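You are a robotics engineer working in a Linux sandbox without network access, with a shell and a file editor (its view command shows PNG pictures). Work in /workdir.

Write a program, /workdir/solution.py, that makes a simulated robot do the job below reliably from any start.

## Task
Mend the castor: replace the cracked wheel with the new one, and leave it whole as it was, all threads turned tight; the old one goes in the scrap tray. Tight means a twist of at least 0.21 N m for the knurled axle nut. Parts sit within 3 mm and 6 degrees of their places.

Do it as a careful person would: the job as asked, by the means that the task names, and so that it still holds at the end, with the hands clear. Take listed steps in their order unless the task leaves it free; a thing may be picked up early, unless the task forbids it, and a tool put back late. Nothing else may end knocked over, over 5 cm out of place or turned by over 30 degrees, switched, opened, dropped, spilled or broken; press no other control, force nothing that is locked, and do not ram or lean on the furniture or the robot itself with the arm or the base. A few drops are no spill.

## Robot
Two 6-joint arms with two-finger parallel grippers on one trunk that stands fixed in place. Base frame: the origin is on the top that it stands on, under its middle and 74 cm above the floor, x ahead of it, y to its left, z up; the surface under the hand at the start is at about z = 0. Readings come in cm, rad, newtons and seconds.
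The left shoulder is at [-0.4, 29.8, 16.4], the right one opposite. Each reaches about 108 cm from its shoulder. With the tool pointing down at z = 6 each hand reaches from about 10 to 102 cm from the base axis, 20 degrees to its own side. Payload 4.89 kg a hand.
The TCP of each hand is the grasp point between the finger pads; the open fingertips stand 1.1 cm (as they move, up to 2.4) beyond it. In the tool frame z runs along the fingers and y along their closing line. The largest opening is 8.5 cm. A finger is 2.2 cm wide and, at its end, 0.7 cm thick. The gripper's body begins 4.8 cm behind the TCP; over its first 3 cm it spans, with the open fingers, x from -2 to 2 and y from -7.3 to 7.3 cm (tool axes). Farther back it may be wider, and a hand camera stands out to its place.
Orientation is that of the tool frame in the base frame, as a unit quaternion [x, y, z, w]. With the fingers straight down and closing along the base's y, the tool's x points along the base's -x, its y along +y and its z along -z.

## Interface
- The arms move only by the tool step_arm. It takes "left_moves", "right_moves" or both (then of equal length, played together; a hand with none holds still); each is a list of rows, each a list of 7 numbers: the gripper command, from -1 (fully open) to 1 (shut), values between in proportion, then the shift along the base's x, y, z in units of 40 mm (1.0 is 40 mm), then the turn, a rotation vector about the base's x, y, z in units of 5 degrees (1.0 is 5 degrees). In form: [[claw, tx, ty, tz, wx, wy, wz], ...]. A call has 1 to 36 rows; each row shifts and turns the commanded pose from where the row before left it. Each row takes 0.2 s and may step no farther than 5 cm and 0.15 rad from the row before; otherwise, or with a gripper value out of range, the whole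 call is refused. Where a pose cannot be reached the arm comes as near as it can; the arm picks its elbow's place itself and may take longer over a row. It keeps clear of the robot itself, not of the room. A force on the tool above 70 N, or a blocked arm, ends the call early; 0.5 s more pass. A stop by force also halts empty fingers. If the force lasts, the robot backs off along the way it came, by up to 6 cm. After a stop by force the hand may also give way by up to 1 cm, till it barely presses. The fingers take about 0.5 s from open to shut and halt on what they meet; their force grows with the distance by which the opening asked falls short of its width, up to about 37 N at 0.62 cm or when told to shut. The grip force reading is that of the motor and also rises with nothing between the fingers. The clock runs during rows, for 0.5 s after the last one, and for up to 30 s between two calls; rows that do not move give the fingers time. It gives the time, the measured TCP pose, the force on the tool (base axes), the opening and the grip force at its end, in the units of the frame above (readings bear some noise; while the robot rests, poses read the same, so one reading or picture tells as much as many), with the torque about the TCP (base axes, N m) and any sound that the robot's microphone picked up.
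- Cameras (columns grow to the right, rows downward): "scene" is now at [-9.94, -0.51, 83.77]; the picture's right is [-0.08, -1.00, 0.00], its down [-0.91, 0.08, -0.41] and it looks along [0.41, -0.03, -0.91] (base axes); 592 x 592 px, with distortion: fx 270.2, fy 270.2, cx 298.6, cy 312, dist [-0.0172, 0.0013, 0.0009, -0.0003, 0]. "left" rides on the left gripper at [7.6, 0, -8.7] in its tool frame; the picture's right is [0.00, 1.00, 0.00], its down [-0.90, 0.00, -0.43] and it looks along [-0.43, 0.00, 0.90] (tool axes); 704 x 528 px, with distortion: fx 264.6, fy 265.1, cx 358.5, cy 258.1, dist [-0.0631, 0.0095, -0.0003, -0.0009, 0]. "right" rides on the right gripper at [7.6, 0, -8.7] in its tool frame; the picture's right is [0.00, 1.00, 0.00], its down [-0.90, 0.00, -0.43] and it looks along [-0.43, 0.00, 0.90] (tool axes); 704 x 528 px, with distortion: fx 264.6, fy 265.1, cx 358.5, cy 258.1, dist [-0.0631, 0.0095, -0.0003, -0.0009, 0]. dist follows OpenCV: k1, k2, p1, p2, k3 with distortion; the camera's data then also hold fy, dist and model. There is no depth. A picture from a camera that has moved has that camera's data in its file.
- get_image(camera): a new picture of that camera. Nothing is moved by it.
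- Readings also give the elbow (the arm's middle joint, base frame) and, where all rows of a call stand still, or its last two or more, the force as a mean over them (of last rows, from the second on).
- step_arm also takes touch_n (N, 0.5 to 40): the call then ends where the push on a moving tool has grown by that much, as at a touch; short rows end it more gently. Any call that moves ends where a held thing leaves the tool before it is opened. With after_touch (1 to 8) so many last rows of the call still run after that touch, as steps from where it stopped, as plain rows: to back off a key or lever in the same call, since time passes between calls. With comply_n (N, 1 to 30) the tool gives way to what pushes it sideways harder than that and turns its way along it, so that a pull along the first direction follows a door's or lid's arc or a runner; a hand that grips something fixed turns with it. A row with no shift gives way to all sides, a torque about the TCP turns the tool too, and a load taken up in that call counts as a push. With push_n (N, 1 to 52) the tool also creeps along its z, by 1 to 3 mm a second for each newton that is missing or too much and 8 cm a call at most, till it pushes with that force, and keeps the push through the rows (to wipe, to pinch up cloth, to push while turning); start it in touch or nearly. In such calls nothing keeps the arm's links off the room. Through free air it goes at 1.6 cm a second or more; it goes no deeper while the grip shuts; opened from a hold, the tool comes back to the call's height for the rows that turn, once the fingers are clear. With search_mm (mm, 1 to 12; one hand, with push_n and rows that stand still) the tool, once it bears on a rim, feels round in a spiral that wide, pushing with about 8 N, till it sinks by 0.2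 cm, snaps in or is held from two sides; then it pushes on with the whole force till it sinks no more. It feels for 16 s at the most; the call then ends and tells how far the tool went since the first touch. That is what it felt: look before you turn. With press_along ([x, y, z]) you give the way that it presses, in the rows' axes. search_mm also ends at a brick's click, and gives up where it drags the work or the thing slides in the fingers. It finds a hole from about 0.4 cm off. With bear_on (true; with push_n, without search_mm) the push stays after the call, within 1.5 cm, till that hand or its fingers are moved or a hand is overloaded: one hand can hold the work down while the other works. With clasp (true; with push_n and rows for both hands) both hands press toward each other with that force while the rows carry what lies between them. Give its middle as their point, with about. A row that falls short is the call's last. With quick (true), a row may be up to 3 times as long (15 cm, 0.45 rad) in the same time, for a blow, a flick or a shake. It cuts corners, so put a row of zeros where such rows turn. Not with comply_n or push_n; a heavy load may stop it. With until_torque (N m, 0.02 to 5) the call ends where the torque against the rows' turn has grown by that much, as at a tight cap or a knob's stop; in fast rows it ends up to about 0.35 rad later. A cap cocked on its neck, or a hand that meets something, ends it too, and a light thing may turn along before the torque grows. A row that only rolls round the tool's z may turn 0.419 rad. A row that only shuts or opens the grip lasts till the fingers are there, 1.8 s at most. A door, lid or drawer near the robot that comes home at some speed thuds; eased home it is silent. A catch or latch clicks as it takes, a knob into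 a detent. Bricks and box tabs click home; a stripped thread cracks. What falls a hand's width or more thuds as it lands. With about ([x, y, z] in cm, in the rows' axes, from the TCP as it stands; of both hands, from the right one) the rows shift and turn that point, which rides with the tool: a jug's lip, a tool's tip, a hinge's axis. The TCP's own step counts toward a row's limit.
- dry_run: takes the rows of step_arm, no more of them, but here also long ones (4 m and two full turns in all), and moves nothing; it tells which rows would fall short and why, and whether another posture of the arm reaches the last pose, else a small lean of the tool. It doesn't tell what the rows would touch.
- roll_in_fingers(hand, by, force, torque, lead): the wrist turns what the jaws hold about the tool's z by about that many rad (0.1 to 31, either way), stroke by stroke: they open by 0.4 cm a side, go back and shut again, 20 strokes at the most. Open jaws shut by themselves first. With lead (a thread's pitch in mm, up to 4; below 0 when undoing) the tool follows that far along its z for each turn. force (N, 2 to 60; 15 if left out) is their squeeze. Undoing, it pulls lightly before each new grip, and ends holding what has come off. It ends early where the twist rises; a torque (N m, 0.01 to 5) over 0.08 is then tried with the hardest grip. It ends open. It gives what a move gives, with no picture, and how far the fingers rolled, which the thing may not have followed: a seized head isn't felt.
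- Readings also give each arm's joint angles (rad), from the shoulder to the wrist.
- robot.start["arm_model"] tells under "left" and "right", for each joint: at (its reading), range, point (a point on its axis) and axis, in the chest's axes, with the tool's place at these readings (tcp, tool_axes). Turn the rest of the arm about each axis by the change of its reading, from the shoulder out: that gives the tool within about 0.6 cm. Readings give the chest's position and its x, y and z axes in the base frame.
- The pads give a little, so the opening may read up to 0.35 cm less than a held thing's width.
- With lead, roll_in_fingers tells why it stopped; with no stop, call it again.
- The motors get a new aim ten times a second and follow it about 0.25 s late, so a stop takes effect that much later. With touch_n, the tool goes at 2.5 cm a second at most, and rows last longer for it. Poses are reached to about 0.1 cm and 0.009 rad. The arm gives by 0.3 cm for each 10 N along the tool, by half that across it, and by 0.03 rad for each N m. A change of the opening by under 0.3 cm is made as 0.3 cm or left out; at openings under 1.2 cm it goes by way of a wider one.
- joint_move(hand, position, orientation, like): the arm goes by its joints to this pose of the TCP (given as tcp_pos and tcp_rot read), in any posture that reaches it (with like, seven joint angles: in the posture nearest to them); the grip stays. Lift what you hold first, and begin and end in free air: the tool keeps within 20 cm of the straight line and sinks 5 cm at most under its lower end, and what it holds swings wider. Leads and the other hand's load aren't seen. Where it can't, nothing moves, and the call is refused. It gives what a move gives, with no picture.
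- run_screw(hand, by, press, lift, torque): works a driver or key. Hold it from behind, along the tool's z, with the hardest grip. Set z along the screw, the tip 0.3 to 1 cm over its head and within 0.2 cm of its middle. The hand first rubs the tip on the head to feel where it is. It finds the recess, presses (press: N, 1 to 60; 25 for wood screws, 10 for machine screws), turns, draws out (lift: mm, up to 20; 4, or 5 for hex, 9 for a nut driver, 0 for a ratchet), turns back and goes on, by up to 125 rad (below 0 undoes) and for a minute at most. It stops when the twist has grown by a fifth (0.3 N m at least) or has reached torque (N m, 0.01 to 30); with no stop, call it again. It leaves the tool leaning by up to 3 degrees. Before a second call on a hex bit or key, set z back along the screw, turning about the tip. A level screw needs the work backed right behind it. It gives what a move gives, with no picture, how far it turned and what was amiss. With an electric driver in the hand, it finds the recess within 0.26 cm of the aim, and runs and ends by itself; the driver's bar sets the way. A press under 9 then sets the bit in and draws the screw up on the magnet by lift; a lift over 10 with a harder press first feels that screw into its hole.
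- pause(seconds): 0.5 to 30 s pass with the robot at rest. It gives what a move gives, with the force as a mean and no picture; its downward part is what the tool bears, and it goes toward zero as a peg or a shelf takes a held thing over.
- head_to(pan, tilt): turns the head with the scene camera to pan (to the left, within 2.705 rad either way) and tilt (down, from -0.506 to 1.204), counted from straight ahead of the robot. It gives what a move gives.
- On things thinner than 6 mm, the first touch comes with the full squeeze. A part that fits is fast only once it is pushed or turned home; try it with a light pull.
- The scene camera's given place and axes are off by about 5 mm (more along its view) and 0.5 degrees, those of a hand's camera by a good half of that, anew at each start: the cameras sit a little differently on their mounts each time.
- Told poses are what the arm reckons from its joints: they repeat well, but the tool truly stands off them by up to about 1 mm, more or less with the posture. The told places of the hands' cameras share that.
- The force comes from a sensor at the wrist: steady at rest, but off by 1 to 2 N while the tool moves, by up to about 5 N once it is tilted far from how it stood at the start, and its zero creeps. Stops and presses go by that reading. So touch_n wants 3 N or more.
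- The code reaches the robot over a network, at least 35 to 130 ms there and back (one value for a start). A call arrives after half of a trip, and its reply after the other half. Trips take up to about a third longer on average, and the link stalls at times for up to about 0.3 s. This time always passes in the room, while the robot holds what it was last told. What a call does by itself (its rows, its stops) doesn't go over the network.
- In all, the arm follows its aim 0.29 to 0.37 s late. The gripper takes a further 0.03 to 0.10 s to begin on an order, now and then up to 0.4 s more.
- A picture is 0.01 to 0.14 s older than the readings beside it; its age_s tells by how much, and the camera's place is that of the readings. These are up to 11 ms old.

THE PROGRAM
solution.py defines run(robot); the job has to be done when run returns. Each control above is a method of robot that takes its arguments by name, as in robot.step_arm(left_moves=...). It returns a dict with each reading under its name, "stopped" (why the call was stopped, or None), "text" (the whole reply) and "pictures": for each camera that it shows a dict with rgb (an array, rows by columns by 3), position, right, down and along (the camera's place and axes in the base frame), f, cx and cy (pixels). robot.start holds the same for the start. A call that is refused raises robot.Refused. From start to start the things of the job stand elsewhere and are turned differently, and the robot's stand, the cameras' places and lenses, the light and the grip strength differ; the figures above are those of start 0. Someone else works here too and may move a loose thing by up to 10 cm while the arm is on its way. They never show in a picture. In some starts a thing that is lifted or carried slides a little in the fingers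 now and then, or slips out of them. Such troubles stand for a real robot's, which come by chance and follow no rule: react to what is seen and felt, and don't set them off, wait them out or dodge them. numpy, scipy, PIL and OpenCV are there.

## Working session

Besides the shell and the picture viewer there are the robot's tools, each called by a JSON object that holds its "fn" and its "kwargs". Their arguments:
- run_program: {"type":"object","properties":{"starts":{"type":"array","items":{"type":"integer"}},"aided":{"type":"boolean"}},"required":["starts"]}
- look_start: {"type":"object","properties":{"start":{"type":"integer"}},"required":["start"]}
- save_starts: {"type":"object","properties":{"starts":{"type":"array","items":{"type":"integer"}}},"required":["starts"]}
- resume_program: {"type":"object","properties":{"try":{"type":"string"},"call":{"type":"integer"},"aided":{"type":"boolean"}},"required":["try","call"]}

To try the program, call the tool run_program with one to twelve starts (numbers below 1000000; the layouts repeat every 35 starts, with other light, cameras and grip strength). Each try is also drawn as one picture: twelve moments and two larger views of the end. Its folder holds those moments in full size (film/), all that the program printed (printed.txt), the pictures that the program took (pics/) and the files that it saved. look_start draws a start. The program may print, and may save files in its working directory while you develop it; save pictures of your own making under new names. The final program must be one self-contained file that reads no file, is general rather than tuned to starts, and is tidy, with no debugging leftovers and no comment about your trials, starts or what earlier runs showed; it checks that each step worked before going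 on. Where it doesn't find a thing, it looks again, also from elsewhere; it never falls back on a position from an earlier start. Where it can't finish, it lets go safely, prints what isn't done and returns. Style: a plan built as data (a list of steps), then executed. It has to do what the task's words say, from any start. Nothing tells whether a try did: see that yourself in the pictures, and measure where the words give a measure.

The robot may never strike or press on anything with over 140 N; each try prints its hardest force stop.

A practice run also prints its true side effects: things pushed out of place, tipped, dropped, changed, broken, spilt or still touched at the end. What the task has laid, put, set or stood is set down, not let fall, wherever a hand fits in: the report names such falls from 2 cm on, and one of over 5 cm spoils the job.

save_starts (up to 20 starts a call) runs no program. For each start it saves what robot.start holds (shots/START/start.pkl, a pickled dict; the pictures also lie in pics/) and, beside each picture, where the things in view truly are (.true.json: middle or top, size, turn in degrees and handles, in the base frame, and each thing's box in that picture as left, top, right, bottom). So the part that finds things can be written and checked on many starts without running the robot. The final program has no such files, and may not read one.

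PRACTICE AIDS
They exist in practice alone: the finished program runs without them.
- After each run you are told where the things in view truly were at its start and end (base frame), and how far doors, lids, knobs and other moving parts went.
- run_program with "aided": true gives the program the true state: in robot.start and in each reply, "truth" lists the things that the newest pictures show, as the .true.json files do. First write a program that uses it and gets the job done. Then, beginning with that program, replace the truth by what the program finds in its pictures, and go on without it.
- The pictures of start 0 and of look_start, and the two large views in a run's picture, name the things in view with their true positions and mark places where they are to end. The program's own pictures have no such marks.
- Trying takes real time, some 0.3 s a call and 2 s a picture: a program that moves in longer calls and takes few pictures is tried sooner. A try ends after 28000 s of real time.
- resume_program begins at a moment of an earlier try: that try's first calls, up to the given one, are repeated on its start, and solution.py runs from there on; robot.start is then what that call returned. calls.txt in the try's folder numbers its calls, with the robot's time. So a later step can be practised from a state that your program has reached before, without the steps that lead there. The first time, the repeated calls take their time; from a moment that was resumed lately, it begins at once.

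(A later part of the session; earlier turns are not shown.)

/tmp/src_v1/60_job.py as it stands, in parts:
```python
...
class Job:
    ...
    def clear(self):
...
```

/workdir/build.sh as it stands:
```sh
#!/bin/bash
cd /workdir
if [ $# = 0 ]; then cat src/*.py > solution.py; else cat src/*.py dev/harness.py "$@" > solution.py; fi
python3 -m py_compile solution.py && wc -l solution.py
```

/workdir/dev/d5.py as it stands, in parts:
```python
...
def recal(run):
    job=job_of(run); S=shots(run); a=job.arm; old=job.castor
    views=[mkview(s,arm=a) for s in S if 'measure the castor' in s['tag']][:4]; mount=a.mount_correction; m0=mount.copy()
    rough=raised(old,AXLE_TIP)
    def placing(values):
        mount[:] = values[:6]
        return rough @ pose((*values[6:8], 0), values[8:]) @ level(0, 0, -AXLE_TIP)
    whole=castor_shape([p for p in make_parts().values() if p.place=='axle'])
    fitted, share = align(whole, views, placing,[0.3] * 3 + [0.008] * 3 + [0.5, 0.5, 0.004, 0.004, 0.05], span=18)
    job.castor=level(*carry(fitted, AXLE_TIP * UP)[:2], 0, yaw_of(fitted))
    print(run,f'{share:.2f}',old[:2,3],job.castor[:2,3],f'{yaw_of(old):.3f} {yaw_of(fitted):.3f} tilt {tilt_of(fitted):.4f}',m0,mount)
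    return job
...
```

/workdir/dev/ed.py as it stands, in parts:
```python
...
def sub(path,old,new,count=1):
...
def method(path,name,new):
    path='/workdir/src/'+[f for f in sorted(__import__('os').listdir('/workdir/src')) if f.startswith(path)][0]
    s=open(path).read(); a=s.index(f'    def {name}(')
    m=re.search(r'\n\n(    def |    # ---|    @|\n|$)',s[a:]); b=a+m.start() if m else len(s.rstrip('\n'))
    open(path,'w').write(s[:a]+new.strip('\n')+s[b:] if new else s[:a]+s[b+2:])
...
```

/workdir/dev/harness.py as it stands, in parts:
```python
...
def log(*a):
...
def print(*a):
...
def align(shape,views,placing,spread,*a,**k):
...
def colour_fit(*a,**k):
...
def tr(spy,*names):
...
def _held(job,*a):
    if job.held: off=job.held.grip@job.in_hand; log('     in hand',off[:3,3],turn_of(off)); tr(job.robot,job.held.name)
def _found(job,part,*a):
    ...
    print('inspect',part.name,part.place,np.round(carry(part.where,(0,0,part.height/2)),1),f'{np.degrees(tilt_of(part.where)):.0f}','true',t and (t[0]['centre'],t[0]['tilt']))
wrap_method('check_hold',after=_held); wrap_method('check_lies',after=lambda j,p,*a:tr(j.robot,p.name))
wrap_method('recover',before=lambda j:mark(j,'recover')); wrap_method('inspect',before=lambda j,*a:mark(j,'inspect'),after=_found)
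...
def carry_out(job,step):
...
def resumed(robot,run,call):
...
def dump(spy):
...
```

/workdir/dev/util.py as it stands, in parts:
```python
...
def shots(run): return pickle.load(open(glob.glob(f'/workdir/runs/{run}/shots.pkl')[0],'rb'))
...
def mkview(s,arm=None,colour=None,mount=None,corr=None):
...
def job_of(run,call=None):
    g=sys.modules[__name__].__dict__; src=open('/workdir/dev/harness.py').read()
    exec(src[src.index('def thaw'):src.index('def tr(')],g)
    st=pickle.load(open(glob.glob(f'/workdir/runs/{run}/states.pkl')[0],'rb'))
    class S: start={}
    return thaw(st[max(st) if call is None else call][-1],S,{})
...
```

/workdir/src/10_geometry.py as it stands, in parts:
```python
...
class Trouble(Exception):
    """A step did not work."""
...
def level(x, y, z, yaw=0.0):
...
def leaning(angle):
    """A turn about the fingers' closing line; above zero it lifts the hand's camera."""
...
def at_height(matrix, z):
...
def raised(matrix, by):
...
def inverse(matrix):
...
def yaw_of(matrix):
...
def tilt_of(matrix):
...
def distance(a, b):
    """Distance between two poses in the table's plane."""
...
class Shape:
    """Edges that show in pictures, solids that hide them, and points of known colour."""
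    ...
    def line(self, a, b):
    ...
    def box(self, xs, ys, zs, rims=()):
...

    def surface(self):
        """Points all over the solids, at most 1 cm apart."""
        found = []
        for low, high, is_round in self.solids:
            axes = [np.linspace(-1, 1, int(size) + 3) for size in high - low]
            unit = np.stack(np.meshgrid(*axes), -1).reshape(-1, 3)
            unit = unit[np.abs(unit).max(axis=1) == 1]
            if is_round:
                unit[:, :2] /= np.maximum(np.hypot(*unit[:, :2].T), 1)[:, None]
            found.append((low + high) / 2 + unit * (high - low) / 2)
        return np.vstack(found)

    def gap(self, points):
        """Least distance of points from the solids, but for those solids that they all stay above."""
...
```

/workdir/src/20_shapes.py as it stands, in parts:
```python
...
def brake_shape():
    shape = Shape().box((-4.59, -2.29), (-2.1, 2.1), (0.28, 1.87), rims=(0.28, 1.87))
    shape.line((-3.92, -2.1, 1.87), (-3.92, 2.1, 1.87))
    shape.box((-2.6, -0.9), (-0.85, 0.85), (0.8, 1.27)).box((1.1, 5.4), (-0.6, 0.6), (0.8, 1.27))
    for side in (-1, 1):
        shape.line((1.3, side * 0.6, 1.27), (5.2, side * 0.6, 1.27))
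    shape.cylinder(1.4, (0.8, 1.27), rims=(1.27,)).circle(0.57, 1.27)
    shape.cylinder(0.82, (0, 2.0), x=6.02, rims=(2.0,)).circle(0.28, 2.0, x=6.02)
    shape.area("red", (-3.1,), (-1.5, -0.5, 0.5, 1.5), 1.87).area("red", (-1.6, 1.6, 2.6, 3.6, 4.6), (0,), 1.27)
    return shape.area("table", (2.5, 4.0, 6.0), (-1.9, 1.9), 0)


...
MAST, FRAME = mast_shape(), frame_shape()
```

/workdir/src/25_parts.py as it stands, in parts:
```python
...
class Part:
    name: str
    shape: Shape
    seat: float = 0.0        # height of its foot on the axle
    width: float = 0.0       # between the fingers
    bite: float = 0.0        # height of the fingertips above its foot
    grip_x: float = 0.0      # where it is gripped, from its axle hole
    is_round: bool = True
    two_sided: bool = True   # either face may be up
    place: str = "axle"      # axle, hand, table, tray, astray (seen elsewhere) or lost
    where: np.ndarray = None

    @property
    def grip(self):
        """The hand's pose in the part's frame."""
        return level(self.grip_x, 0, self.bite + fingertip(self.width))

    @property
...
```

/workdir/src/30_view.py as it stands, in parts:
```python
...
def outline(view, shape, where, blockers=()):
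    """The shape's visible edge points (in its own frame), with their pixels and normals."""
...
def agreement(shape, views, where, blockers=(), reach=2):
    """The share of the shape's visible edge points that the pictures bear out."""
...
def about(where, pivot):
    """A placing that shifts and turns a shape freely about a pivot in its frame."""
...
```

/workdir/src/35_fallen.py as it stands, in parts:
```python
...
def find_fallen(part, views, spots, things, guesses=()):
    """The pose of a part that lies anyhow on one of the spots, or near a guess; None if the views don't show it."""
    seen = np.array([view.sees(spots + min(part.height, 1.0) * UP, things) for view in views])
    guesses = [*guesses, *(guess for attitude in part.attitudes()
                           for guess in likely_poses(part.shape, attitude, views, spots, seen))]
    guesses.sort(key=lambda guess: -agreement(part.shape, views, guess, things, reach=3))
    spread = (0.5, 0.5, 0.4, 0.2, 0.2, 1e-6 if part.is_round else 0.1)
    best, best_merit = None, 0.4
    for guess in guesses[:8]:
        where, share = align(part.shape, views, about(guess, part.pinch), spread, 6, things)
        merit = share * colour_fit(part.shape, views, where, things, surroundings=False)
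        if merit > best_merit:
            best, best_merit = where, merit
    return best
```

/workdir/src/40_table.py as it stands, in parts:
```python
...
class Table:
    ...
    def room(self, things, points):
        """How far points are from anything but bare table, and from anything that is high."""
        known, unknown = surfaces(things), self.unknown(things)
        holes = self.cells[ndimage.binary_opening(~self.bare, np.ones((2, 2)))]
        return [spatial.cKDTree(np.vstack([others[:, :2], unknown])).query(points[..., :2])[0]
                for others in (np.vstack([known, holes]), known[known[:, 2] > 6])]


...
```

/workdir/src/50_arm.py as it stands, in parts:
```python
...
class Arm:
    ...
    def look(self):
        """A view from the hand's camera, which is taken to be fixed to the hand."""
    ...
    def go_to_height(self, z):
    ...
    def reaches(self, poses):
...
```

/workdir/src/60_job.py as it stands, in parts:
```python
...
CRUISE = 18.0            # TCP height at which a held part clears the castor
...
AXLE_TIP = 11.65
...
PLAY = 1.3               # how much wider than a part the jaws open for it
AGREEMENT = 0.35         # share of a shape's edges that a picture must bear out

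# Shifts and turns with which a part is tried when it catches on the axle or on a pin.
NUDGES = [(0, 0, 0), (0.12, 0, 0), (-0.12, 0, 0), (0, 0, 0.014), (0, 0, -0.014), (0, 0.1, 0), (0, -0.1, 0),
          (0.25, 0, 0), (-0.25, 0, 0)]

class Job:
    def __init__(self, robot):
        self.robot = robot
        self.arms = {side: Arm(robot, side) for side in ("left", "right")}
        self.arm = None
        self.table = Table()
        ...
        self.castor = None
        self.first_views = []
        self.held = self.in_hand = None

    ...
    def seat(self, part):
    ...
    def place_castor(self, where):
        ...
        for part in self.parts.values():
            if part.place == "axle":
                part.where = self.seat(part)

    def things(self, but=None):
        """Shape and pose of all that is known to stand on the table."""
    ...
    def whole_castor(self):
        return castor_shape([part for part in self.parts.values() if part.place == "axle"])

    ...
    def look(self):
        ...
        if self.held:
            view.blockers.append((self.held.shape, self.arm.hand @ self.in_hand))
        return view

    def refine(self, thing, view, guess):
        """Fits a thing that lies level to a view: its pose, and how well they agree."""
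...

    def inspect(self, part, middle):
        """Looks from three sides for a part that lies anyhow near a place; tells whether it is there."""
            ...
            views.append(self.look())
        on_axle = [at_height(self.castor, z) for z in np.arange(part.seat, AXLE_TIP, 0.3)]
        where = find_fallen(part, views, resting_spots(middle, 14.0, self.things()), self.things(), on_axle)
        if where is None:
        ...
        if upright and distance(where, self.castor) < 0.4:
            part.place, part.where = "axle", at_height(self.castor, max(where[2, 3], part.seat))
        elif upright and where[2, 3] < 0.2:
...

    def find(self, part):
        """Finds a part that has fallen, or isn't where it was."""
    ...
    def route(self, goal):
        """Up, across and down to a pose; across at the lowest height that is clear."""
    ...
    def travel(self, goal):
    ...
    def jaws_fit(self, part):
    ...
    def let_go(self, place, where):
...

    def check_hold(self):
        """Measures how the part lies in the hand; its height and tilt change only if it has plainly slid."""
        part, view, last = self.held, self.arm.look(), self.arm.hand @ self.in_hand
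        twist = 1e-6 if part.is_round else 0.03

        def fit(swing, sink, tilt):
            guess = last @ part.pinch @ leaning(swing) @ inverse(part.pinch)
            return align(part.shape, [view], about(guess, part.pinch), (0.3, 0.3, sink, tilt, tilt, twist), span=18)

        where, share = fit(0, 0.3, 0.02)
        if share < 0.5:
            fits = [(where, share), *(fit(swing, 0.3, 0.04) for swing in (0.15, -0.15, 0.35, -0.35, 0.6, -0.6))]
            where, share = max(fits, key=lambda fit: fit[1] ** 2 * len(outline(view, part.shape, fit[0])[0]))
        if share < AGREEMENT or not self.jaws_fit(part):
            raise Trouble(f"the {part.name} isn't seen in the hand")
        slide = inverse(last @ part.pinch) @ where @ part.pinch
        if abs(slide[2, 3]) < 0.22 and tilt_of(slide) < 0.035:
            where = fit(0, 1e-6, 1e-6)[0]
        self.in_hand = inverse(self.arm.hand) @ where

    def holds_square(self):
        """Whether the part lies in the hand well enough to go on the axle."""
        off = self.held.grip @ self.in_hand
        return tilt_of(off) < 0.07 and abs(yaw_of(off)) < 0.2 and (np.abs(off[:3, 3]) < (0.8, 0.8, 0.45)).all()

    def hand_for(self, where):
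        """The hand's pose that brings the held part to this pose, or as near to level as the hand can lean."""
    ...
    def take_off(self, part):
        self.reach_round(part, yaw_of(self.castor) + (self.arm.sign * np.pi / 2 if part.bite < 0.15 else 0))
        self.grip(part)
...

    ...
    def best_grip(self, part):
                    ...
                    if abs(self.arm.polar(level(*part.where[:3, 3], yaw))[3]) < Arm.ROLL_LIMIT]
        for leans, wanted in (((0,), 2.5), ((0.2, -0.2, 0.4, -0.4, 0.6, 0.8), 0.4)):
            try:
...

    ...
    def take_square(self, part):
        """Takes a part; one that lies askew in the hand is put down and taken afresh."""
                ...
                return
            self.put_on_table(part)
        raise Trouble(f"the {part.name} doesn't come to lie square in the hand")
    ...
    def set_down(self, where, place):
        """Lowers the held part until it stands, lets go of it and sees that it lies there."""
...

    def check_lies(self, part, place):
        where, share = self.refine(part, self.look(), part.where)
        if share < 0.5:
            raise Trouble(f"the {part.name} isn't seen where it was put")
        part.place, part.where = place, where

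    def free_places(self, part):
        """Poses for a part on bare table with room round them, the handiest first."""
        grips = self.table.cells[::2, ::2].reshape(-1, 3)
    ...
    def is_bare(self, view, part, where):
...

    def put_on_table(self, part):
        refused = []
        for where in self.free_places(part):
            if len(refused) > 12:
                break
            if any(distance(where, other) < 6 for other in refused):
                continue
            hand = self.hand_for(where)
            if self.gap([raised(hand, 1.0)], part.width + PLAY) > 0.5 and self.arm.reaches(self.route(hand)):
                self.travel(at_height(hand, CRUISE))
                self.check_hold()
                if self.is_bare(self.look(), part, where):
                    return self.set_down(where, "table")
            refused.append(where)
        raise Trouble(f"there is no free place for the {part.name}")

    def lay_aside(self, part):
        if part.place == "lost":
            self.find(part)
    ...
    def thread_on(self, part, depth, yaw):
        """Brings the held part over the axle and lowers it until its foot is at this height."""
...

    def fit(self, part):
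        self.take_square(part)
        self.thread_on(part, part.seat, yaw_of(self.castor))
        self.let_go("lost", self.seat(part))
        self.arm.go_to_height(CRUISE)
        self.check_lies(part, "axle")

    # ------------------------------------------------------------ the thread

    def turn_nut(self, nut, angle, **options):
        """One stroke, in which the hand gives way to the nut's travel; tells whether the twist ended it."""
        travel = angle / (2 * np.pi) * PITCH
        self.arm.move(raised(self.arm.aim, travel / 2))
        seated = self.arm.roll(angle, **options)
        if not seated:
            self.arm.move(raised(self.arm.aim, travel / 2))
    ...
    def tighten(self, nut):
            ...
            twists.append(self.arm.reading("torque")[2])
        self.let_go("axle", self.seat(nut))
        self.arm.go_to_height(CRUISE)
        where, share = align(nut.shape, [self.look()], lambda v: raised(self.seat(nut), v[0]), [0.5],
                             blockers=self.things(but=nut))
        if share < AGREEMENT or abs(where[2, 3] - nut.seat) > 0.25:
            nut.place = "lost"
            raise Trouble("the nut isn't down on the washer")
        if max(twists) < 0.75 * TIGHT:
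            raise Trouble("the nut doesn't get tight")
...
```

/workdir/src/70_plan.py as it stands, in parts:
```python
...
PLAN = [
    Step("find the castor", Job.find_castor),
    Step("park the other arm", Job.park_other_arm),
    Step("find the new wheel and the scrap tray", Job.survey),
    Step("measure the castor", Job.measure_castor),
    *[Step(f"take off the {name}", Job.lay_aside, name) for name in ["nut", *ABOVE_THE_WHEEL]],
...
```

View /tmp/a.png

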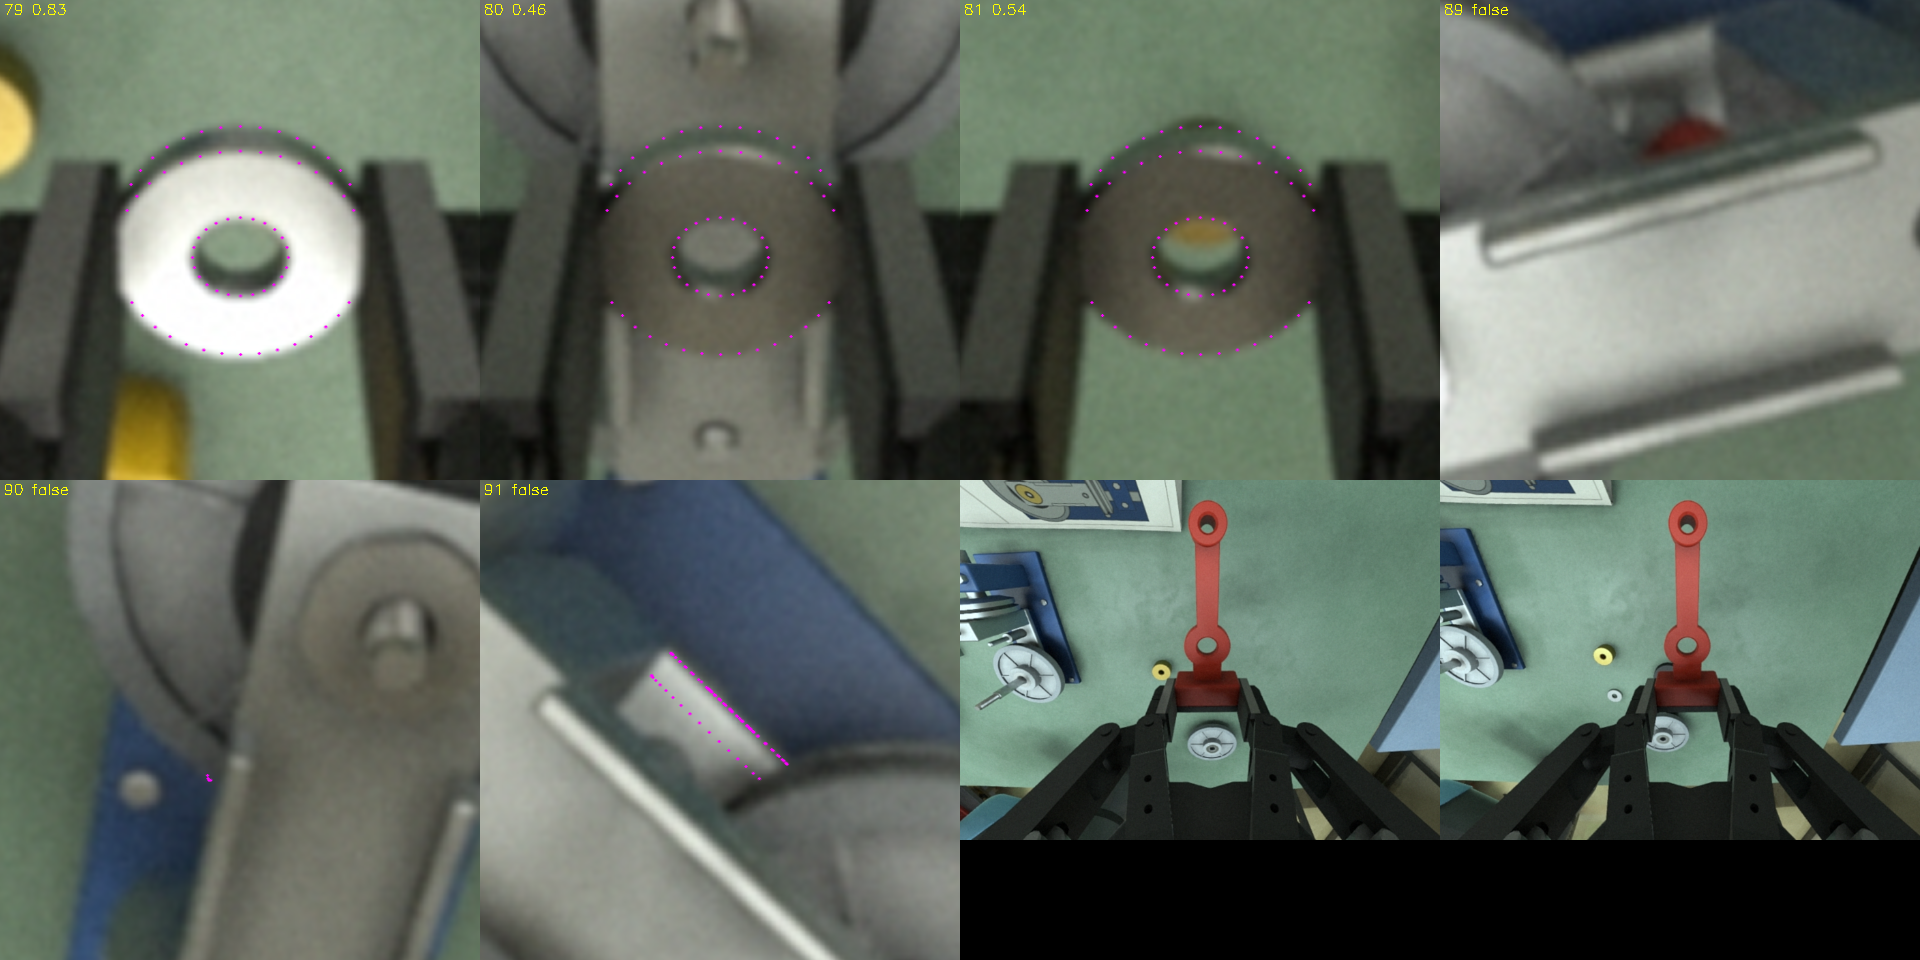

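```bash
cd /workdir/dev && python3 - <<'EOF'
from ed import *
sub('10','''    def surface(self):''','''    def padded(self, margin):
        shape = Shape()
        shape.solids = [(low - margin, high + margin, is_round) for low, high, is_round in self.solids]
        return shape

    def surface(self):''')
sub('20','''Shape().box((-4.59, -2.29), (-2.1, 2.1), (0.28, 1.87), rims=(0.28, 1.87))
    shape.line((-3.92, -2.1, 1.87), (-3.92, 2.1, 1.87))''','''Shape().box((-4.63, -2.33), (-2.1, 2.1), (0.28, 1.87), rims=(0.28, 1.87))
    shape.line((-3.96, -2.1, 1.87), (-3.96, 2.1, 1.87))''')
sub('60','(self.held.shape, self.arm.hand @ self.in_hand)','(self.held.shape.padded(0.3), self.arm.hand @ self.in_hand)')
method('60','check_hold','''
    def check_hold(self):
        """Measures how the part lies in the hand; its height and tilt change only if it has plainly slid."""
        part, view, last = self.held, self.arm.look(), self.arm.hand @ self.in_hand
        twist = 1e-6 if part.is_round else 0.03

        def fit(swing, sink, tilt):
            guess = last @ part.pinch @ leaning(swing) @ inverse(part.pinch)
            return align(part.shape, [view], about(guess, part.pinch), (0.3, 0.3, sink, tilt, tilt, twist), span=18)

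        still, fits = fit(0, 1e-6, 1e-6), [fit(0, 0.4, 0.02)]
        if fits[0][1] < 0.5:
            fits += [fit(swing, 0.4, 0.04) for swing in (0.15, -0.15, 0.35, -0.35, 0.6, -0.6)]
        where, share = max(fits, key=lambda fit: fit[1] ** 2 * len(outline(view, part.shape, fit[0])[0]))
        slide = inverse(last @ part.pinch) @ where @ part.pinch
        if share < still[1] + 0.17 or (abs(slide[2, 3]) < 0.22 and tilt_of(slide) < 0.035):
            where, share = still
        if share < FAINT or not self.jaws_fit(part):
            raise Trouble(f"the {part.name} isn't seen in the hand")
        self.in_hand = inverse(self.arm.hand) @ where
''')
method('60','holds_square','''
    def holds_square(self):
        """Whether the part lies in the hand well enough to go on the axle."""
        off = self.in_hand @ self.held.grip
        return tilt_of(off) < 0.07 and abs(np.sin(yaw_of(off))) < 0.2 and (np.abs(off[:3, 3]) < (0.8, 0.8, 0.45)).all()
''')
sub('60','''must bear out
''','''must bear out
FAINT = 0.25             # the same where the shape's place is known beforehand
''')
sub('60','''NUDGES = [(0, 0, 0), (0.12, 0, 0), (-0.12, 0, 0), (0, 0, 0.014), (0, 0, -0.014), (0, 0.1, 0), (0, -0.1, 0),
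          (0.25, 0, 0), (-0.25, 0, 0)]''','''NUDGES = [(0, 0, 0), (-0.08, 0, 0), (0.08, 0, 0), (0, 0.08, 0), (0, -0.08, 0), (-0.16, 0, 0), (0.16, 0, 0),
          (0, 0, 0.015), (0, 0, -0.015), (-0.28, 0, 0), (0.28, 0, 0)]''')
method('60','check_lies','''
    def check_lies(self, part, place):
        where, share = self.refine(part, self.look(), part.where)
        on_axle = place == "axle" and share > FAINT and distance(where, part.where) < 0.3
        if not on_axle and (place == "axle" or share < 0.5):
            raise Trouble(f"the {part.name} isn't seen where it was put")
        part.place, part.where = place, part.where if on_axle else where
''')
method('60','fit','''
    def fit(self, part):
        if part.place == "lost":
            self.find(part)
        if part.place != "axle" or not self.is_seated(part):
            self.take_square(part)
            self.thread_on(part, part.seat, yaw_of(self.castor))
            self.let_go("lost", self.seat(part))
            self.arm.go_to_height(CRUISE)
            self.check_lies(part, "axle")

    def is_seated(self, part):
        off = inverse(self.seat(part)) @ part.where
        return np.linalg.norm(off[:3, 3]) < 0.25 and (part.is_round or abs(yaw_of(off)) < 0.05)
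''')
sub('60','''yaw_of(self.castor) + (self.arm.sign * np.pi / 2 if part.bite''','''yaw_of(part.where) + (self.arm.sign * np.pi / 2 if part.bite''')
sub('60','for leans, wanted in (((0,), 2.5),','for leans, wanted in (((0,), 1.5),')
sub('40','known[:, 2] > 6','known[:, 2] > 5')
method('60','put_on_table','''
    def put_on_table(self, part):
        first = len(self.bad_places)
        for where in self.free_places(part):
            if len(self.bad_places) > first + 10:
                break
            if any(distance(where, other) < 6 for other in self.bad_places):
                continue
            self.bad_places.append(where)
            hand = self.hand_for(where)
            if self.gap([raised(hand, 1.0)], part.width + PLAY) > 0.5 and self.arm.reaches(self.route(hand)):
                self.travel(at_height(hand, CRUISE))
                self.check_hold()
                if self.is_bare(self.look(), part, where):
                    self.set_down(where, "table")
                    return self.bad_places.clear()
        raise Trouble(f"there is no free place for the {part.name}")
''')
sub('60','''        self.first_views = []
''','''        self.first_views, self.bad_places = [], []
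''')
EOF
cat >> harness.py <<'EOF'
def go_on(robot,run,call,upto=99,prepare=None):
    spy,job,i,what=resumed(robot,run,call)
    for k in ('bad_places',): job.__dict__.setdefault(k,[])
    try:
        if prepare: prepare(job)
        for step in PLAN[i:upto+1]:
            if not carry_out(job,step): print('FAILED',step.words); break
        tr(spy,'')
    except Exception: log(traceback.format_exc()); builtins.print(traceback.format_exc()[-500:])
    finally: dump(spy)
EOF
sed -i 's/if job.held: off=job.held.grip@job.in_hand;/if job.held: off=job.in_hand@job.held.grip;/' harness.py
cat > r.py <<'EOF'
def run(robot): go_on(robot,'018_start26',478)
EOF
cd .. && ./build.sh dev/r.py
```

```text
Sorry: IndentationError: expected an indented block after function definition on line 1062 (solution.py, line 1063)
```

{"fn": "resume_program", "kwargs": {"try": "018_start26", "call": 478, "aided": true}}

```text
start 26: the program crashed; ended at 650 s after 0 calls; force stops 0; side effects: none; picture: runs/019_start26/film.png
truly, at the start (base frame, cm): new wheel middle [10.8, -8.2, 1.4], turned -118.0 degrees; brake block middle [27.7, 13.3, 6.0], turned -135.0 degrees; outer wheel middle [26.9, 14.1, 7.7], turned -135.0 degrees; thread guard middle [26.9, 14.1, 8.8], turned -135.0 degrees; fork plate middle [29.6, 11.4, 10.2], turned -135.0 degrees; thick washer middle [26.9, 14.1, 10.4], turned -135.0 degrees; knurled axle nut middle [26.9, 14.1, 11.4], turned -135.0 degrees; cracked wheel middle [26.9, 14.1, 4.3], turned -135.0 degrees; scrap tray top [55.5, 34.3, 0.4], turned -135.0 degrees; leaflet middle [52.1, -1.1, 13.3], turned -130.0 degrees; scrap tray middle [55.5, 34.3, 2.0], turned -135.0 degrees
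truly, at the end (base frame, cm): new wheel middle [26.8, 14.1, 4.3], turned 64.0 degrees; outer wheel middle [26.9, 14.1, 7.7], turned 135.0 degrees; thread guard middle [26.9, 14.1, 8.8], turned 176.0 degrees; fork plate middle [29.5, 11.4, 10.2], turned -135.0 degrees; thick washer middle [35.0, 32.0, 0.3], turned 135.0 degrees; knurled axle nut middle [43.0, 24.1, 0.8], turned -80.0 degrees; cracked wheel middle [55.8, 34.1, 1.8], turned -140.0 degrees; scrap tray top [55.5, 34.3, 0.4], turned -135.0 degrees; leaflet middle [52.1, -1.1, 13.3], turned -130.0 degrees; scrap tray middle [55.5, 34.3, 2.0], turned -135.0 degrees
Traceback (most recent call last):
  File "solution.py", line 1063
    if part.place == "lost":
    ^^
IndentationError: expected an indented block after function definition on line 1062
```

```bash
cd /workdir/dev && sed -i "s/a=s.index(f'    def {name}(')/a=s.index(f'\\\\n    def {name}(')+1/" ed.py && grep -n "a=s.index" ed.py && python3 - <<'EOF'
from ed import *
p='/workdir/src/60_job.py'; s=open(p).read()
a=s.index('    def check_hold('); b=s.index('    def holds_square(')
s=s[:a]+'''    def check_hold(self):
        """Measures how the part lies in the hand; its height and tilt change only if it has plainly slid."""
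        part, view, last = self.held, self.arm.look(), self.arm.hand @ self.in_hand
        twist = 1e-6 if part.is_round else 0.03

        def fitted(swing, sink, tilt):
            guess = last @ part.pinch @ leaning(swing) @ inverse(part.pinch)
            return align(part.shape, [view], about(guess, part.pinch), (0.3, 0.3, sink, tilt, tilt, twist), span=18)

        still, fits = fitted(0, 1e-6, 1e-6), [fitted(0, 0.4, 0.02)]
        if fits[0][1] < 0.5:
            fits += [fitted(swing, 0.4, 0.04) for swing in (0.15, -0.15, 0.35, -0.35, 0.6, -0.6)]
        where, share = max(fits, key=lambda fit: fit[1] ** 2 * len(outline(view, part.shape, fit[0])[0]))
        slide = inverse(last @ part.pinch) @ where @ part.pinch
        if share < still[1] + 0.17 or (abs(slide[2, 3]) < 0.22 and tilt_of(slide) < 0.035):
            where, share = still
        if share < FAINT or not self.jaws_fit(part):
            raise Trouble(f"the {part.name} isn't seen in the hand")
        self.in_hand = inverse(self.arm.hand) @ where

'''+s[b:]
open(p,'w').write(s)
method('60','fit','''
    def is_seated(self, part):
        off = inverse(self.seat(part)) @ part.where
        return np.linalg.norm(off[:3, 3]) < 0.25 and (part.is_round or abs(yaw_of(off)) < 0.05)

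    def fit(self, part):
        if part.place == "lost":
            self.find(part)
        if part.place != "axle" or not self.is_seated(part):
            self.take_square(part)
            self.thread_on(part, part.seat, yaw_of(self.castor))
            self.let_go("lost", self.seat(part))
            self.arm.go_to_height(CRUISE)
            self.check_lies(part, "axle")
''')
EOF
cd .. && grep -n "    def " src/60_job.py | awk '{print $3}' | cut -d'(' -f1 | sort | uniq -d; ./build.sh dev/r.py
```

```text
7:    s=open(path).read(); a=s.index(f'\n    def {name}(')+1
12:    s=open(path).read(); a=s.index(f'\ndef {name}(')+1
1582 solution.py
```

{"fn": "resume_program", "kwargs": {"try": "018_start26", "call": 478, "aided": true}}

```text
start 26: the program ran to its end; ended at 729 s after 61 calls; force stops 0; side effects: none; picture: runs/020_start26/film.png
truly, at the start (base frame, cm): new wheel middle [10.8, -8.2, 1.4], turned -118.0 degrees; brake block middle [27.7, 13.3, 6.0], turned -135.0 degrees; outer wheel middle [26.9, 14.1, 7.7], turned -135.0 degrees; thread guard middle [26.9, 14.1, 8.8], turned -135.0 degrees; fork plate middle [29.6, 11.4, 10.2], turned -135.0 degrees; thick washer middle [26.9, 14.1, 10.4], turned -135.0 degrees; knurled axle nut middle [26.9, 14.1, 11.4], turned -135.0 degrees; cracked wheel middle [26.9, 14.1, 4.3], turned -135.0 degrees; scrap tray top [55.5, 34.3, 0.4], turned -135.0 degrees; leaflet middle [52.1, -1.1, 13.3], turned -130.0 degrees; scrap tray middle [55.5, 34.3, 2.0], turned -135.0 degrees
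truly, at the end (base frame, cm): new wheel middle [26.8, 14.1, 4.3], turned 64.0 degrees; outer wheel middle [26.9, 14.1, 7.7], turned 135.0 degrees; thread guard middle [26.9, 14.1, 8.8], turned 176.0 degrees; fork plate middle [29.5, 11.4, 10.2], turned -135.0 degrees; thick washer middle [26.9, 14.2, 10.4], turned 136.0 degrees; knurled axle nut middle [43.0, 24.1, 0.8], turned -80.0 degrees; cracked wheel middle [55.8, 34.1, 1.8], turned -140.0 degrees; scrap tray top [55.5, 34.3, 0.4], turned -135.0 degrees; leaflet middle [52.1, -1.1, 13.3], turned -130.0 degrees; scrap tray middle [55.5, 34.3, 2.0], turned -135.0 degrees
Trouble in the step 'fit the washer': the washer isn't seen where it was put
inspect washer astray [30.1  8.7  3.6] 99 true ([26.9, 14.2, 10.4], 0)
Trouble in the step 'fit the washer': the hand can't get at the washer
Trouble in the step 'fit the washer': the hand can't get at the washer
Trouble in the step 'fit the washer': the hand can't get at the washer
Trouble in the step 'fit the washer': the hand can't get at the washer
Trouble in the step 'fit the washer': the hand can't get at the washer
Trouble in the step 'fit the washer': the hand can't get at the washer
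Trouble in the step 'fit the washer': the hand can't get at the washer
FAILED fit the washer
```

```bash
cd /workdir && grep -B8 -A32 "isn't seen where" runs/020_start26/log.txt | cut -c1-170; grep -B4 "isn't seen where" runs/018_start{0,7}/log.txt | cut -c1-190
```

```text
  #506 t680 l1  [26.84, 14.21, 14.64] y-0.784 t0.004 F [-1.1, -0.6, 1.1] Tz -0.01 o 2.56  
  #507 t681 l1  [26.82, 14.21, 14.63] y-0.784 t0.004 F [-1.1, -0.4, 1.0] Tz -0.01 o 2.56  
  #508 t684 l14 {'touch_n': 6} [26.87, 14.18, 12.57] y-0.784 t0.004 F [-0.6, -0.3, 2.2] Tz 0.0 o 2.56 the force on the tool changed by as much 
  #509 t686 l2  [26.88, 14.18, 12.57] y-0.784 t0.006 F [-0.4, -0.3, 1.6] Tz 0.0 o 3.96  
  #510 t687 l2  [26.89, 14.18, 17.97] y-0.784 t0.004 F [-0.7, -0.4, 0.9] Tz 0.0 o 3.96  
  #512 image left (shot 4)
     align [25.889 14.261 10.12 ] yaw -0.786 tilt 0.000 agree 0.28 change [-0.76  -0.591  0.   ] [ 0.  0. -0.]
     TRUTH thick washer [26.9, 14.2, 10.4] yaw 136.0 tilt 0 [10.1, 10.6]
>>> Trouble in the step 'fit the washer': the washer isn't seen where it was put
STATE recover after call 512
  #514 t690 l2  [26.89, 14.18, 17.95] y-0.784 t0.006 F [-0.8, -0.5, 0.7] Tz 0.0 o 8.51  
STATE inspect after call 514
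  #516 t694 l15  [26.9, 14.17, 18.01] y-2.639 t0.006 F [-1.0, -0.6, 1.3] Tz 0.01 o 8.51  
  #518 image left (shot 5)
  #520 t700 l18  [26.86, 14.19, 17.98] y-0.543 t0.008 F [-0.5, -0.3, 1.3] Tz -0.01 o 8.51  
  #522 image left (shot 6)
  #524 t705 l18  [26.89, 14.18, 17.99] y1.557 t0.008 F [-0.6, 0.0, 1.3] Tz -0.01 o 8.51  
  #526 image left (shot 7)
     align [26.834 14.232 10.08 ] yaw -0.786 tilt 0.108 agree 0.60 change [-0.072  0.057 -0.04 ] [-0.002  0.108 -0.   ]
     colours 1.00
     align [28.304  9.141  5.953] yaw 1.978 tilt 1.487 agree 0.63 change [0.027 0.133 0.024] [-0.028 -0.083 -0.   ]
     colours 0.70
     align [30.221  8.826  3.593] yaw 0.786 tilt 1.722 agree 0.77 change [ 0.207 -0.041  0.019] [-0.002  0.151  0.   ]
     colours 1.00
     align [26.835 14.233 10.083] yaw -0.786 tilt 0.108 agree 0.59 change [-0.071  0.058 -0.337] [-0.003  0.108 -0.   ]
     colours 1.00
     align [31.641 10.292  3.016] yaw 1.047 tilt 0.412 agree 0.45 change [-0.09   0.127 -0.028] [ 0.017  0.012 -0.   ]
     colours 0.88
     align [29.981  9.976  3.758] yaw -1.587 tilt 1.418 agree 0.45 change [ 0.042  0.137 -0.095] [ 0.033 -0.153 -0.   ]
     colours 1.00
     align [32.175 10.388  3.693] yaw -0.446 tilt 1.470 agree 0.46 change [ 0.107  0.163 -0.011] [ 0.107 -0.101  0.   ]
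     colours 1.00
     align [22.363 15.977  5.671] yaw -0.856 tilt 1.545 agree 0.58 change [0.309 0.251 0.016] [ 0.142 -0.026 -0.   ]
     colours 1.00
     TRUTH thick washer [26.9, 14.2, 10.4] yaw 136.0 tilt 0 [10.1, 10.6]
>>> inspect washer astray [30.1  8.7  3.6] 99 true ([26.9, 14.2, 10.4], 0)
  #527 t711 l2  [26.89, 14.18, 17.99] y1.557 t0.008 F [-0.5, 0.0, 1.1] Tz 0.0 o 4.0  
>>> Trouble in the step 'fit the washer': the hand can't get at the washer
STATE recover after call 527
  #529 t714 l2  [26.89, 14.18, 17.98] y1.557 t0.008 F [-0.4, 0.2, 1.2] Tz -0.01 o 4.0  
>>> Trouble in the step 'fit the washer': the hand can't get at the washer
runs/018_start0/log.txt-  #557 t779 r2  [28.07, -15.65, 17.99] y0.778 t0.004 F [0.3, 0.3, 0.4] Tz 0.0 o 4.0  
runs/018_start0/log.txt-  #559 image right (shot 87)
runs/018_start0/log.txt-     align [ 28.039 -16.518  10.12 ] yaw 0.781 tilt 0.000 agree 0.35 change [-0.751 -0.599  0.   ] [0. 0. 0.]
runs/018_start0/log.txt-     TRUTH thick washer [28.3, -15.6, 10.4] yaw 47.0 tilt 0 [10.1, 10.6]
runs/018_start0/log.txt:>>> Trouble in the step 'fit the washer': the washer isn't seen where it was put
--
runs/018_start0/log.txt-  #597 t837 r2  [28.14, -15.63, 18.03] y0.780 t0.004 F [-0.7, -0.2, -0.1] Tz -0.01 o 3.96  
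runs/018_start0/log.txt-  #599 image right (shot 93)
runs/018_start0/log.txt-     align [ 27.178 -15.646  10.12 ] yaw 0.781 tilt 0.000 agree 0.32 change [-0.749  0.627  0.   ] [0. 0. 0.]
runs/018_start0/log.txt-     TRUTH thick washer [28.3, -15.6, 10.4] yaw 137.0 tilt 0 [10.1, 10.6]
runs/018_start0/log.txt:>>> Trouble in the step 'fit the washer': the washer isn't seen where it was put
--
runs/018_start7/log.txt-  #561 t780 l2  [26.86, 14.22, 18.02] y-0.786 t0.003 F [-0.4, 0.7, -0.3] Tz 0.0 o 3.95  
runs/018_start7/log.txt-  #563 image left (shot 88)
runs/018_start7/log.txt-     align [25.921 14.261 10.12 ] yaw -0.783 tilt 0.000 agree 0.31 change [-0.746 -0.611  0.   ] [0. 0. 0.]
runs/018_start7/log.txt-     TRUTH thick washer [26.9, 14.2, 10.4] yaw 13.0 tilt 0 [10.1, 10.6]
runs/018_start7/log.txt:>>> Trouble in the step 'fit the washer': the washer isn't seen where it was put
```

```bash
cd /workdir/dev && cat > d9.py <<'EOF'
from util import *
order=['new wheel','brake block','outer wheel','thread guard','fork plate','washer','nut']
for run in ('018_start0','018_start7','018_start26'):
    job=job_of(run); S=shots(run); st=pickle.load(open(f'/workdir/runs/{run}/states.pkl','rb'))
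    for k,n in enumerate(order[:-1]):
        c=[c for c in st if st[c][1].startswith(f'STEP {12+k}')]
        if c: s=[s for s in S if int(s['tag'].split()[0])==c[0]][0]
        else: s=S[-4]
        v=mkview(s,arm=job.arm); out=[]
        for m in (n,order[k+1]):
            p=job.parts[m]; bl=[(FRAME,job.castor)]+[(job.parts[o].shape,job.seat(job.parts[o])) for o in order[:order.index(m)]]
            w,q=align(p.shape,[v],lambda x:job.seat(p)@level(*x),(0.05,0.05,0.05,1e-6 if p.is_round else 0.01),0,bl); d=inverse(job.seat(p))@w
            out.append(f'{m:13s} {agreement(p.shape,[v],job.seat(p),bl):.2f} {q:.2f} c{colour_fit(p.shape,[v],w,bl,False):.2f} {d[:3,3]}')
        print(run,' | absent '.join(out))
EOF
python3 d9.py
```

```text
018_start0 new wheel     0.68 0.72 c1.00 [-0.003  0.044 -0.011] | absent brake block   0.17 0.16 c0.00 [-0.026 -0.028 -0.012]
018_start0 brake block   0.74 0.77 c1.00 [ 0.041 -0.017 -0.027] | absent outer wheel   0.20 0.20 c0.35 [-0.029 -0.017 -0.003]
018_start0 outer wheel   0.72 0.74 c1.00 [ 0.015  0.027 -0.007] | absent thread guard  0.11 0.19 c0.00 [ 0.057 -0.059  0.015]
018_start0 thread guard  0.80 0.79 c1.00 [ 0.015  0.003 -0.029] | absent fork plate    0.15 0.27 c0.71 [0.059 0.019 0.057]
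018_start0 fork plate    0.83 0.89 c1.00 [-0.024  0.028  0.015] | absent washer        0.01 0.07 c1.00 [-0.044  0.014 -0.008]
018_start0 washer        0.36 0.60 c1.00 [-0.063  0.029 -0.017] | absent nut           0.23 0.28 c0.00 [-0.033 -0.042 -0.009]
018_start7 new wheel     0.69 0.69 c1.00 [ 0.022  0.008 -0.003] | absent brake block   0.13 0.12 c0.00 [-0.032  0.039 -0.006]
018_start7 brake block   0.74 0.71 c1.00 [ 0.023  0.008 -0.031] | absent outer wheel   0.15 0.19 c0.32 [-0.054  0.011 -0.011]
018_start7 outer wheel   0.73 0.74 c1.00 [0.027 0.003 0.008] | absent thread guard  0.06 0.12 c0.00 [0.065 0.012 0.017]
018_start7 thread guard  0.70 0.83 c1.00 [ 0.053  0.015 -0.041] | absent fork plate    0.16 0.25 c0.77 [-0.025 -0.034 -0.001]
018_start7 fork plate    0.83 0.88 c1.00 [-0.021 -0.028  0.017] | absent washer        0.02 0.02 c1.00 [-0.003  0.001 -0.001]
018_start7 washer        0.43 0.45 c1.00 [-0.002 -0.021  0.008] | absent nut           0.28 0.26 c0.00 [0.01  0.026 0.007]
018_start26 new wheel     0.71 0.70 c1.00 [ 0.004 -0.009 -0.005] | absent brake block   0.16 0.18 c0.00 [-0.033  0.022 -0.01 ]
018_start26 brake block   0.74 0.74 c1.00 [ 0.01   0.014 -0.039] | absent outer wheel   0.22 0.22 c0.35 [-0.007  0.009  0.002]
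018_start26 outer wheel   0.54 0.75 c1.00 [0.067 0.036 0.014] | absent thread guard  0.07 0.22 c0.00 [ 0.088 -0.059  0.026]
018_start26 thread guard  0.62 0.80 c1.00 [ 0.06   0.013 -0.02 ] | absent fork plate    0.15 0.24 c0.89 [ 0.013 -0.044  0.034]
018_start26 fork plate    0.70 0.88 c1.00 [-0.037 -0.04   0.035] | absent washer        0.03 0.03 c1.00 [-0. -0. -0.]
018_start26 washer        0.46 0.52 c1.00 [ 0.008 -0.044  0.011] | absent nut           0.28 0.29 c0.00 [ 0.014 -0.003  0.009]
```

```bash
cd /workdir/dev && python3 - <<'EOF'
from ed import *
method('60','check_lies','')
sub('60','''        self.arm.go_to_height(CRUISE)
        self.check_lies(part, place)
''','''        self.arm.go_to_height(CRUISE)
        where, share = self.refine(part, self.look(), where)
        if share < 0.5:
            raise Trouble(f"the {part.name} isn't seen where it was put")
        part.place, part.where = place, where
''')
method('60','is_seated','''
    def leave_on_seat(self, part):
        self.let_go("lost", self.seat(part))
        self.arm.go_to_height(CRUISE)
        if not self.shows_on_seat(part, [self.look()]):
            raise Trouble(f"the {part.name} isn't seen on its seat")
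        part.place = "seat"
''')
method('60','fit','''
    def fit(self, part):
        if part.place == "lost":
            self.find(part)
        if part.place != "seat":
            self.take_square(part)
            self.thread_on(part, part.seat, yaw_of(self.castor))
            self.leave_on_seat(part)
''')
sub('60','''    def inspect(self, part, middle):''','''    def shows_on_seat(self, part, views):
        others, spread = self.things(but=part), (0.05, 0.05, 0.05, 1e-6 if part.is_round else 0.01)
        where, share = align(part.shape, views, lambda v: self.seat(part) @ level(*v), spread, 0, others)
        return (share * colour_fit(part.shape, views, where, others, surroundings=False) > 0.3
                and abs(where[2, 3] - part.seat) < 0.25)

    def inspect(self, part, middle):''')
sub('60','''        on_axle = [at_height(self.castor, z) for z in np.arange(part.seat, AXLE_TIP, 0.3)]
''','''        if self.shows_on_seat(part, views):
            part.place, part.where = "seat", self.seat(part)
            return True
        on_axle = [at_height(self.castor, z) for z in np.arange(part.seat, AXLE_TIP, 0.3)]
''')
sub('60','''at_height(self.castor, max(where[2, 3], part.seat))''','''level(*self.castor[:2, 3], max(where[2, 3], part.seat), yaw_of(where))''')
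sub('60','''            if part.place == "axle":
                part.where = self.seat(part)''','''            if part.place == "seat":
                part.where = self.seat(part)''')
sub('60','''if part.place == "axle"])''','''if part.place == "seat"])''')
sub('60','''        if part.place == "axle":
            (self.unscrew''','''        if part.place in ("seat", "axle"):
            (self.unscrew''')
sub('25','''place: str = "axle"      # axle, hand, table, tray, astray (seen elsewhere) or lost''','''place: str = "seat"      # seat, axle (above its seat), hand, table, tray, astray (seen elsewhere) or lost''')
sub('60','''        self.let_go("axle", self.seat(nut))
        self.arm.go_to_height(CRUISE)
        where, share = align(nut.shape, [self.look()], lambda v: raised(self.seat(nut), v[0]), [0.5],
                             blockers=self.things(but=nut))
        if share < AGREEMENT or abs(where[2, 3] - nut.seat) > 0.25:
            nut.place = "lost"
            raise Trouble("the nut isn't down on the washer")
''','''        self.leave_on_seat(nut)
''')
sub('35','''        where, share = align(part.shape, views, about(guess, part.pinch), spread, 6, things)
        merit = share * colour_fit(part.shape, views, where, things, surroundings=False)''','''        where, _ = align(part.shape, views, about(guess, part.pinch), spread, 6, things)
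        share = np.mean(sorted(agreement(part.shape, [view], where, things) for view in views)[-2:])
        merit = share * colour_fit(part.shape, views, where, things, surroundings=False)''')
EOF
sed -i "s/wrap_method('check_lies',after=lambda j,p,\*a:tr(j.robot,p.name))/wrap_method('leave_on_seat',after=lambda j,p,*a:tr(j.robot,p.name))/" harness.py
sed -i "s/    for k in ('bad_places',): job.__dict__.setdefault(k,\[\])/    for k in ('bad_places',): job.__dict__.setdefault(k,[])\n    for p in job.parts.values():\n        if p.place=='axle' and abs(p.where[2,3]-p.seat)<0.05: p.place='seat'/" harness.py
sed -i "s/p.place=='axle'\])/p.place=='seat'])/" d5.py
cd .. && ./build.sh dev/r.py
```

```text
1585 solution.py
```

{"fn": "resume_program", "kwargs": {"try": "018_start26", "call": 478, "aided": true}}

```text
start 26: the program ran to its end; ended at 861 s after 129 calls; force stops 0; side effects: none; picture: runs/021_start26/film.png
truly, at the start (base frame, cm): new wheel middle [10.8, -8.2, 1.4], turned -118.0 degrees; brake block middle [27.7, 13.3, 6.0], turned -135.0 degrees; outer wheel middle [26.9, 14.1, 7.7], turned -135.0 degrees; thread guard middle [26.9, 14.1, 8.8], turned -135.0 degrees; fork plate middle [29.6, 11.4, 10.2], turned -135.0 degrees; thick washer middle [26.9, 14.1, 10.4], turned -135.0 degrees; knurled axle nut middle [26.9, 14.1, 11.4], turned -135.0 degrees; cracked wheel middle [26.9, 14.1, 4.3], turned -135.0 degrees; scrap tray top [55.5, 34.3, 0.4], turned -135.0 degrees; leaflet middle [52.1, -1.1, 13.3], turned -130.0 degrees; scrap tray middle [55.5, 34.3, 2.0], turned -135.0 degrees
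truly, at the end (base frame, cm): new wheel middle [26.8, 14.1, 4.3], turned 64.0 degrees; brake block middle [27.7, 13.3, 6.0], turned -135.0 degrees; outer wheel middle [26.9, 14.1, 7.7], turned 135.0 degrees; thread guard middle [26.9, 14.1, 8.8], turned 176.0 degrees; fork plate middle [29.5, 11.4, 10.2], turned -135.0 degrees; knurled axle nut middle [26.9, 14.1, 11.4], turned 32.0 degrees; cracked wheel middle [55.8, 34.1, 1.8], turned -140.0 degrees; scrap tray top [55.5, 34.3, 0.4], turned -135.0 degrees; leaflet middle [52.1, -1.1, 13.3], turned -130.0 degrees
```

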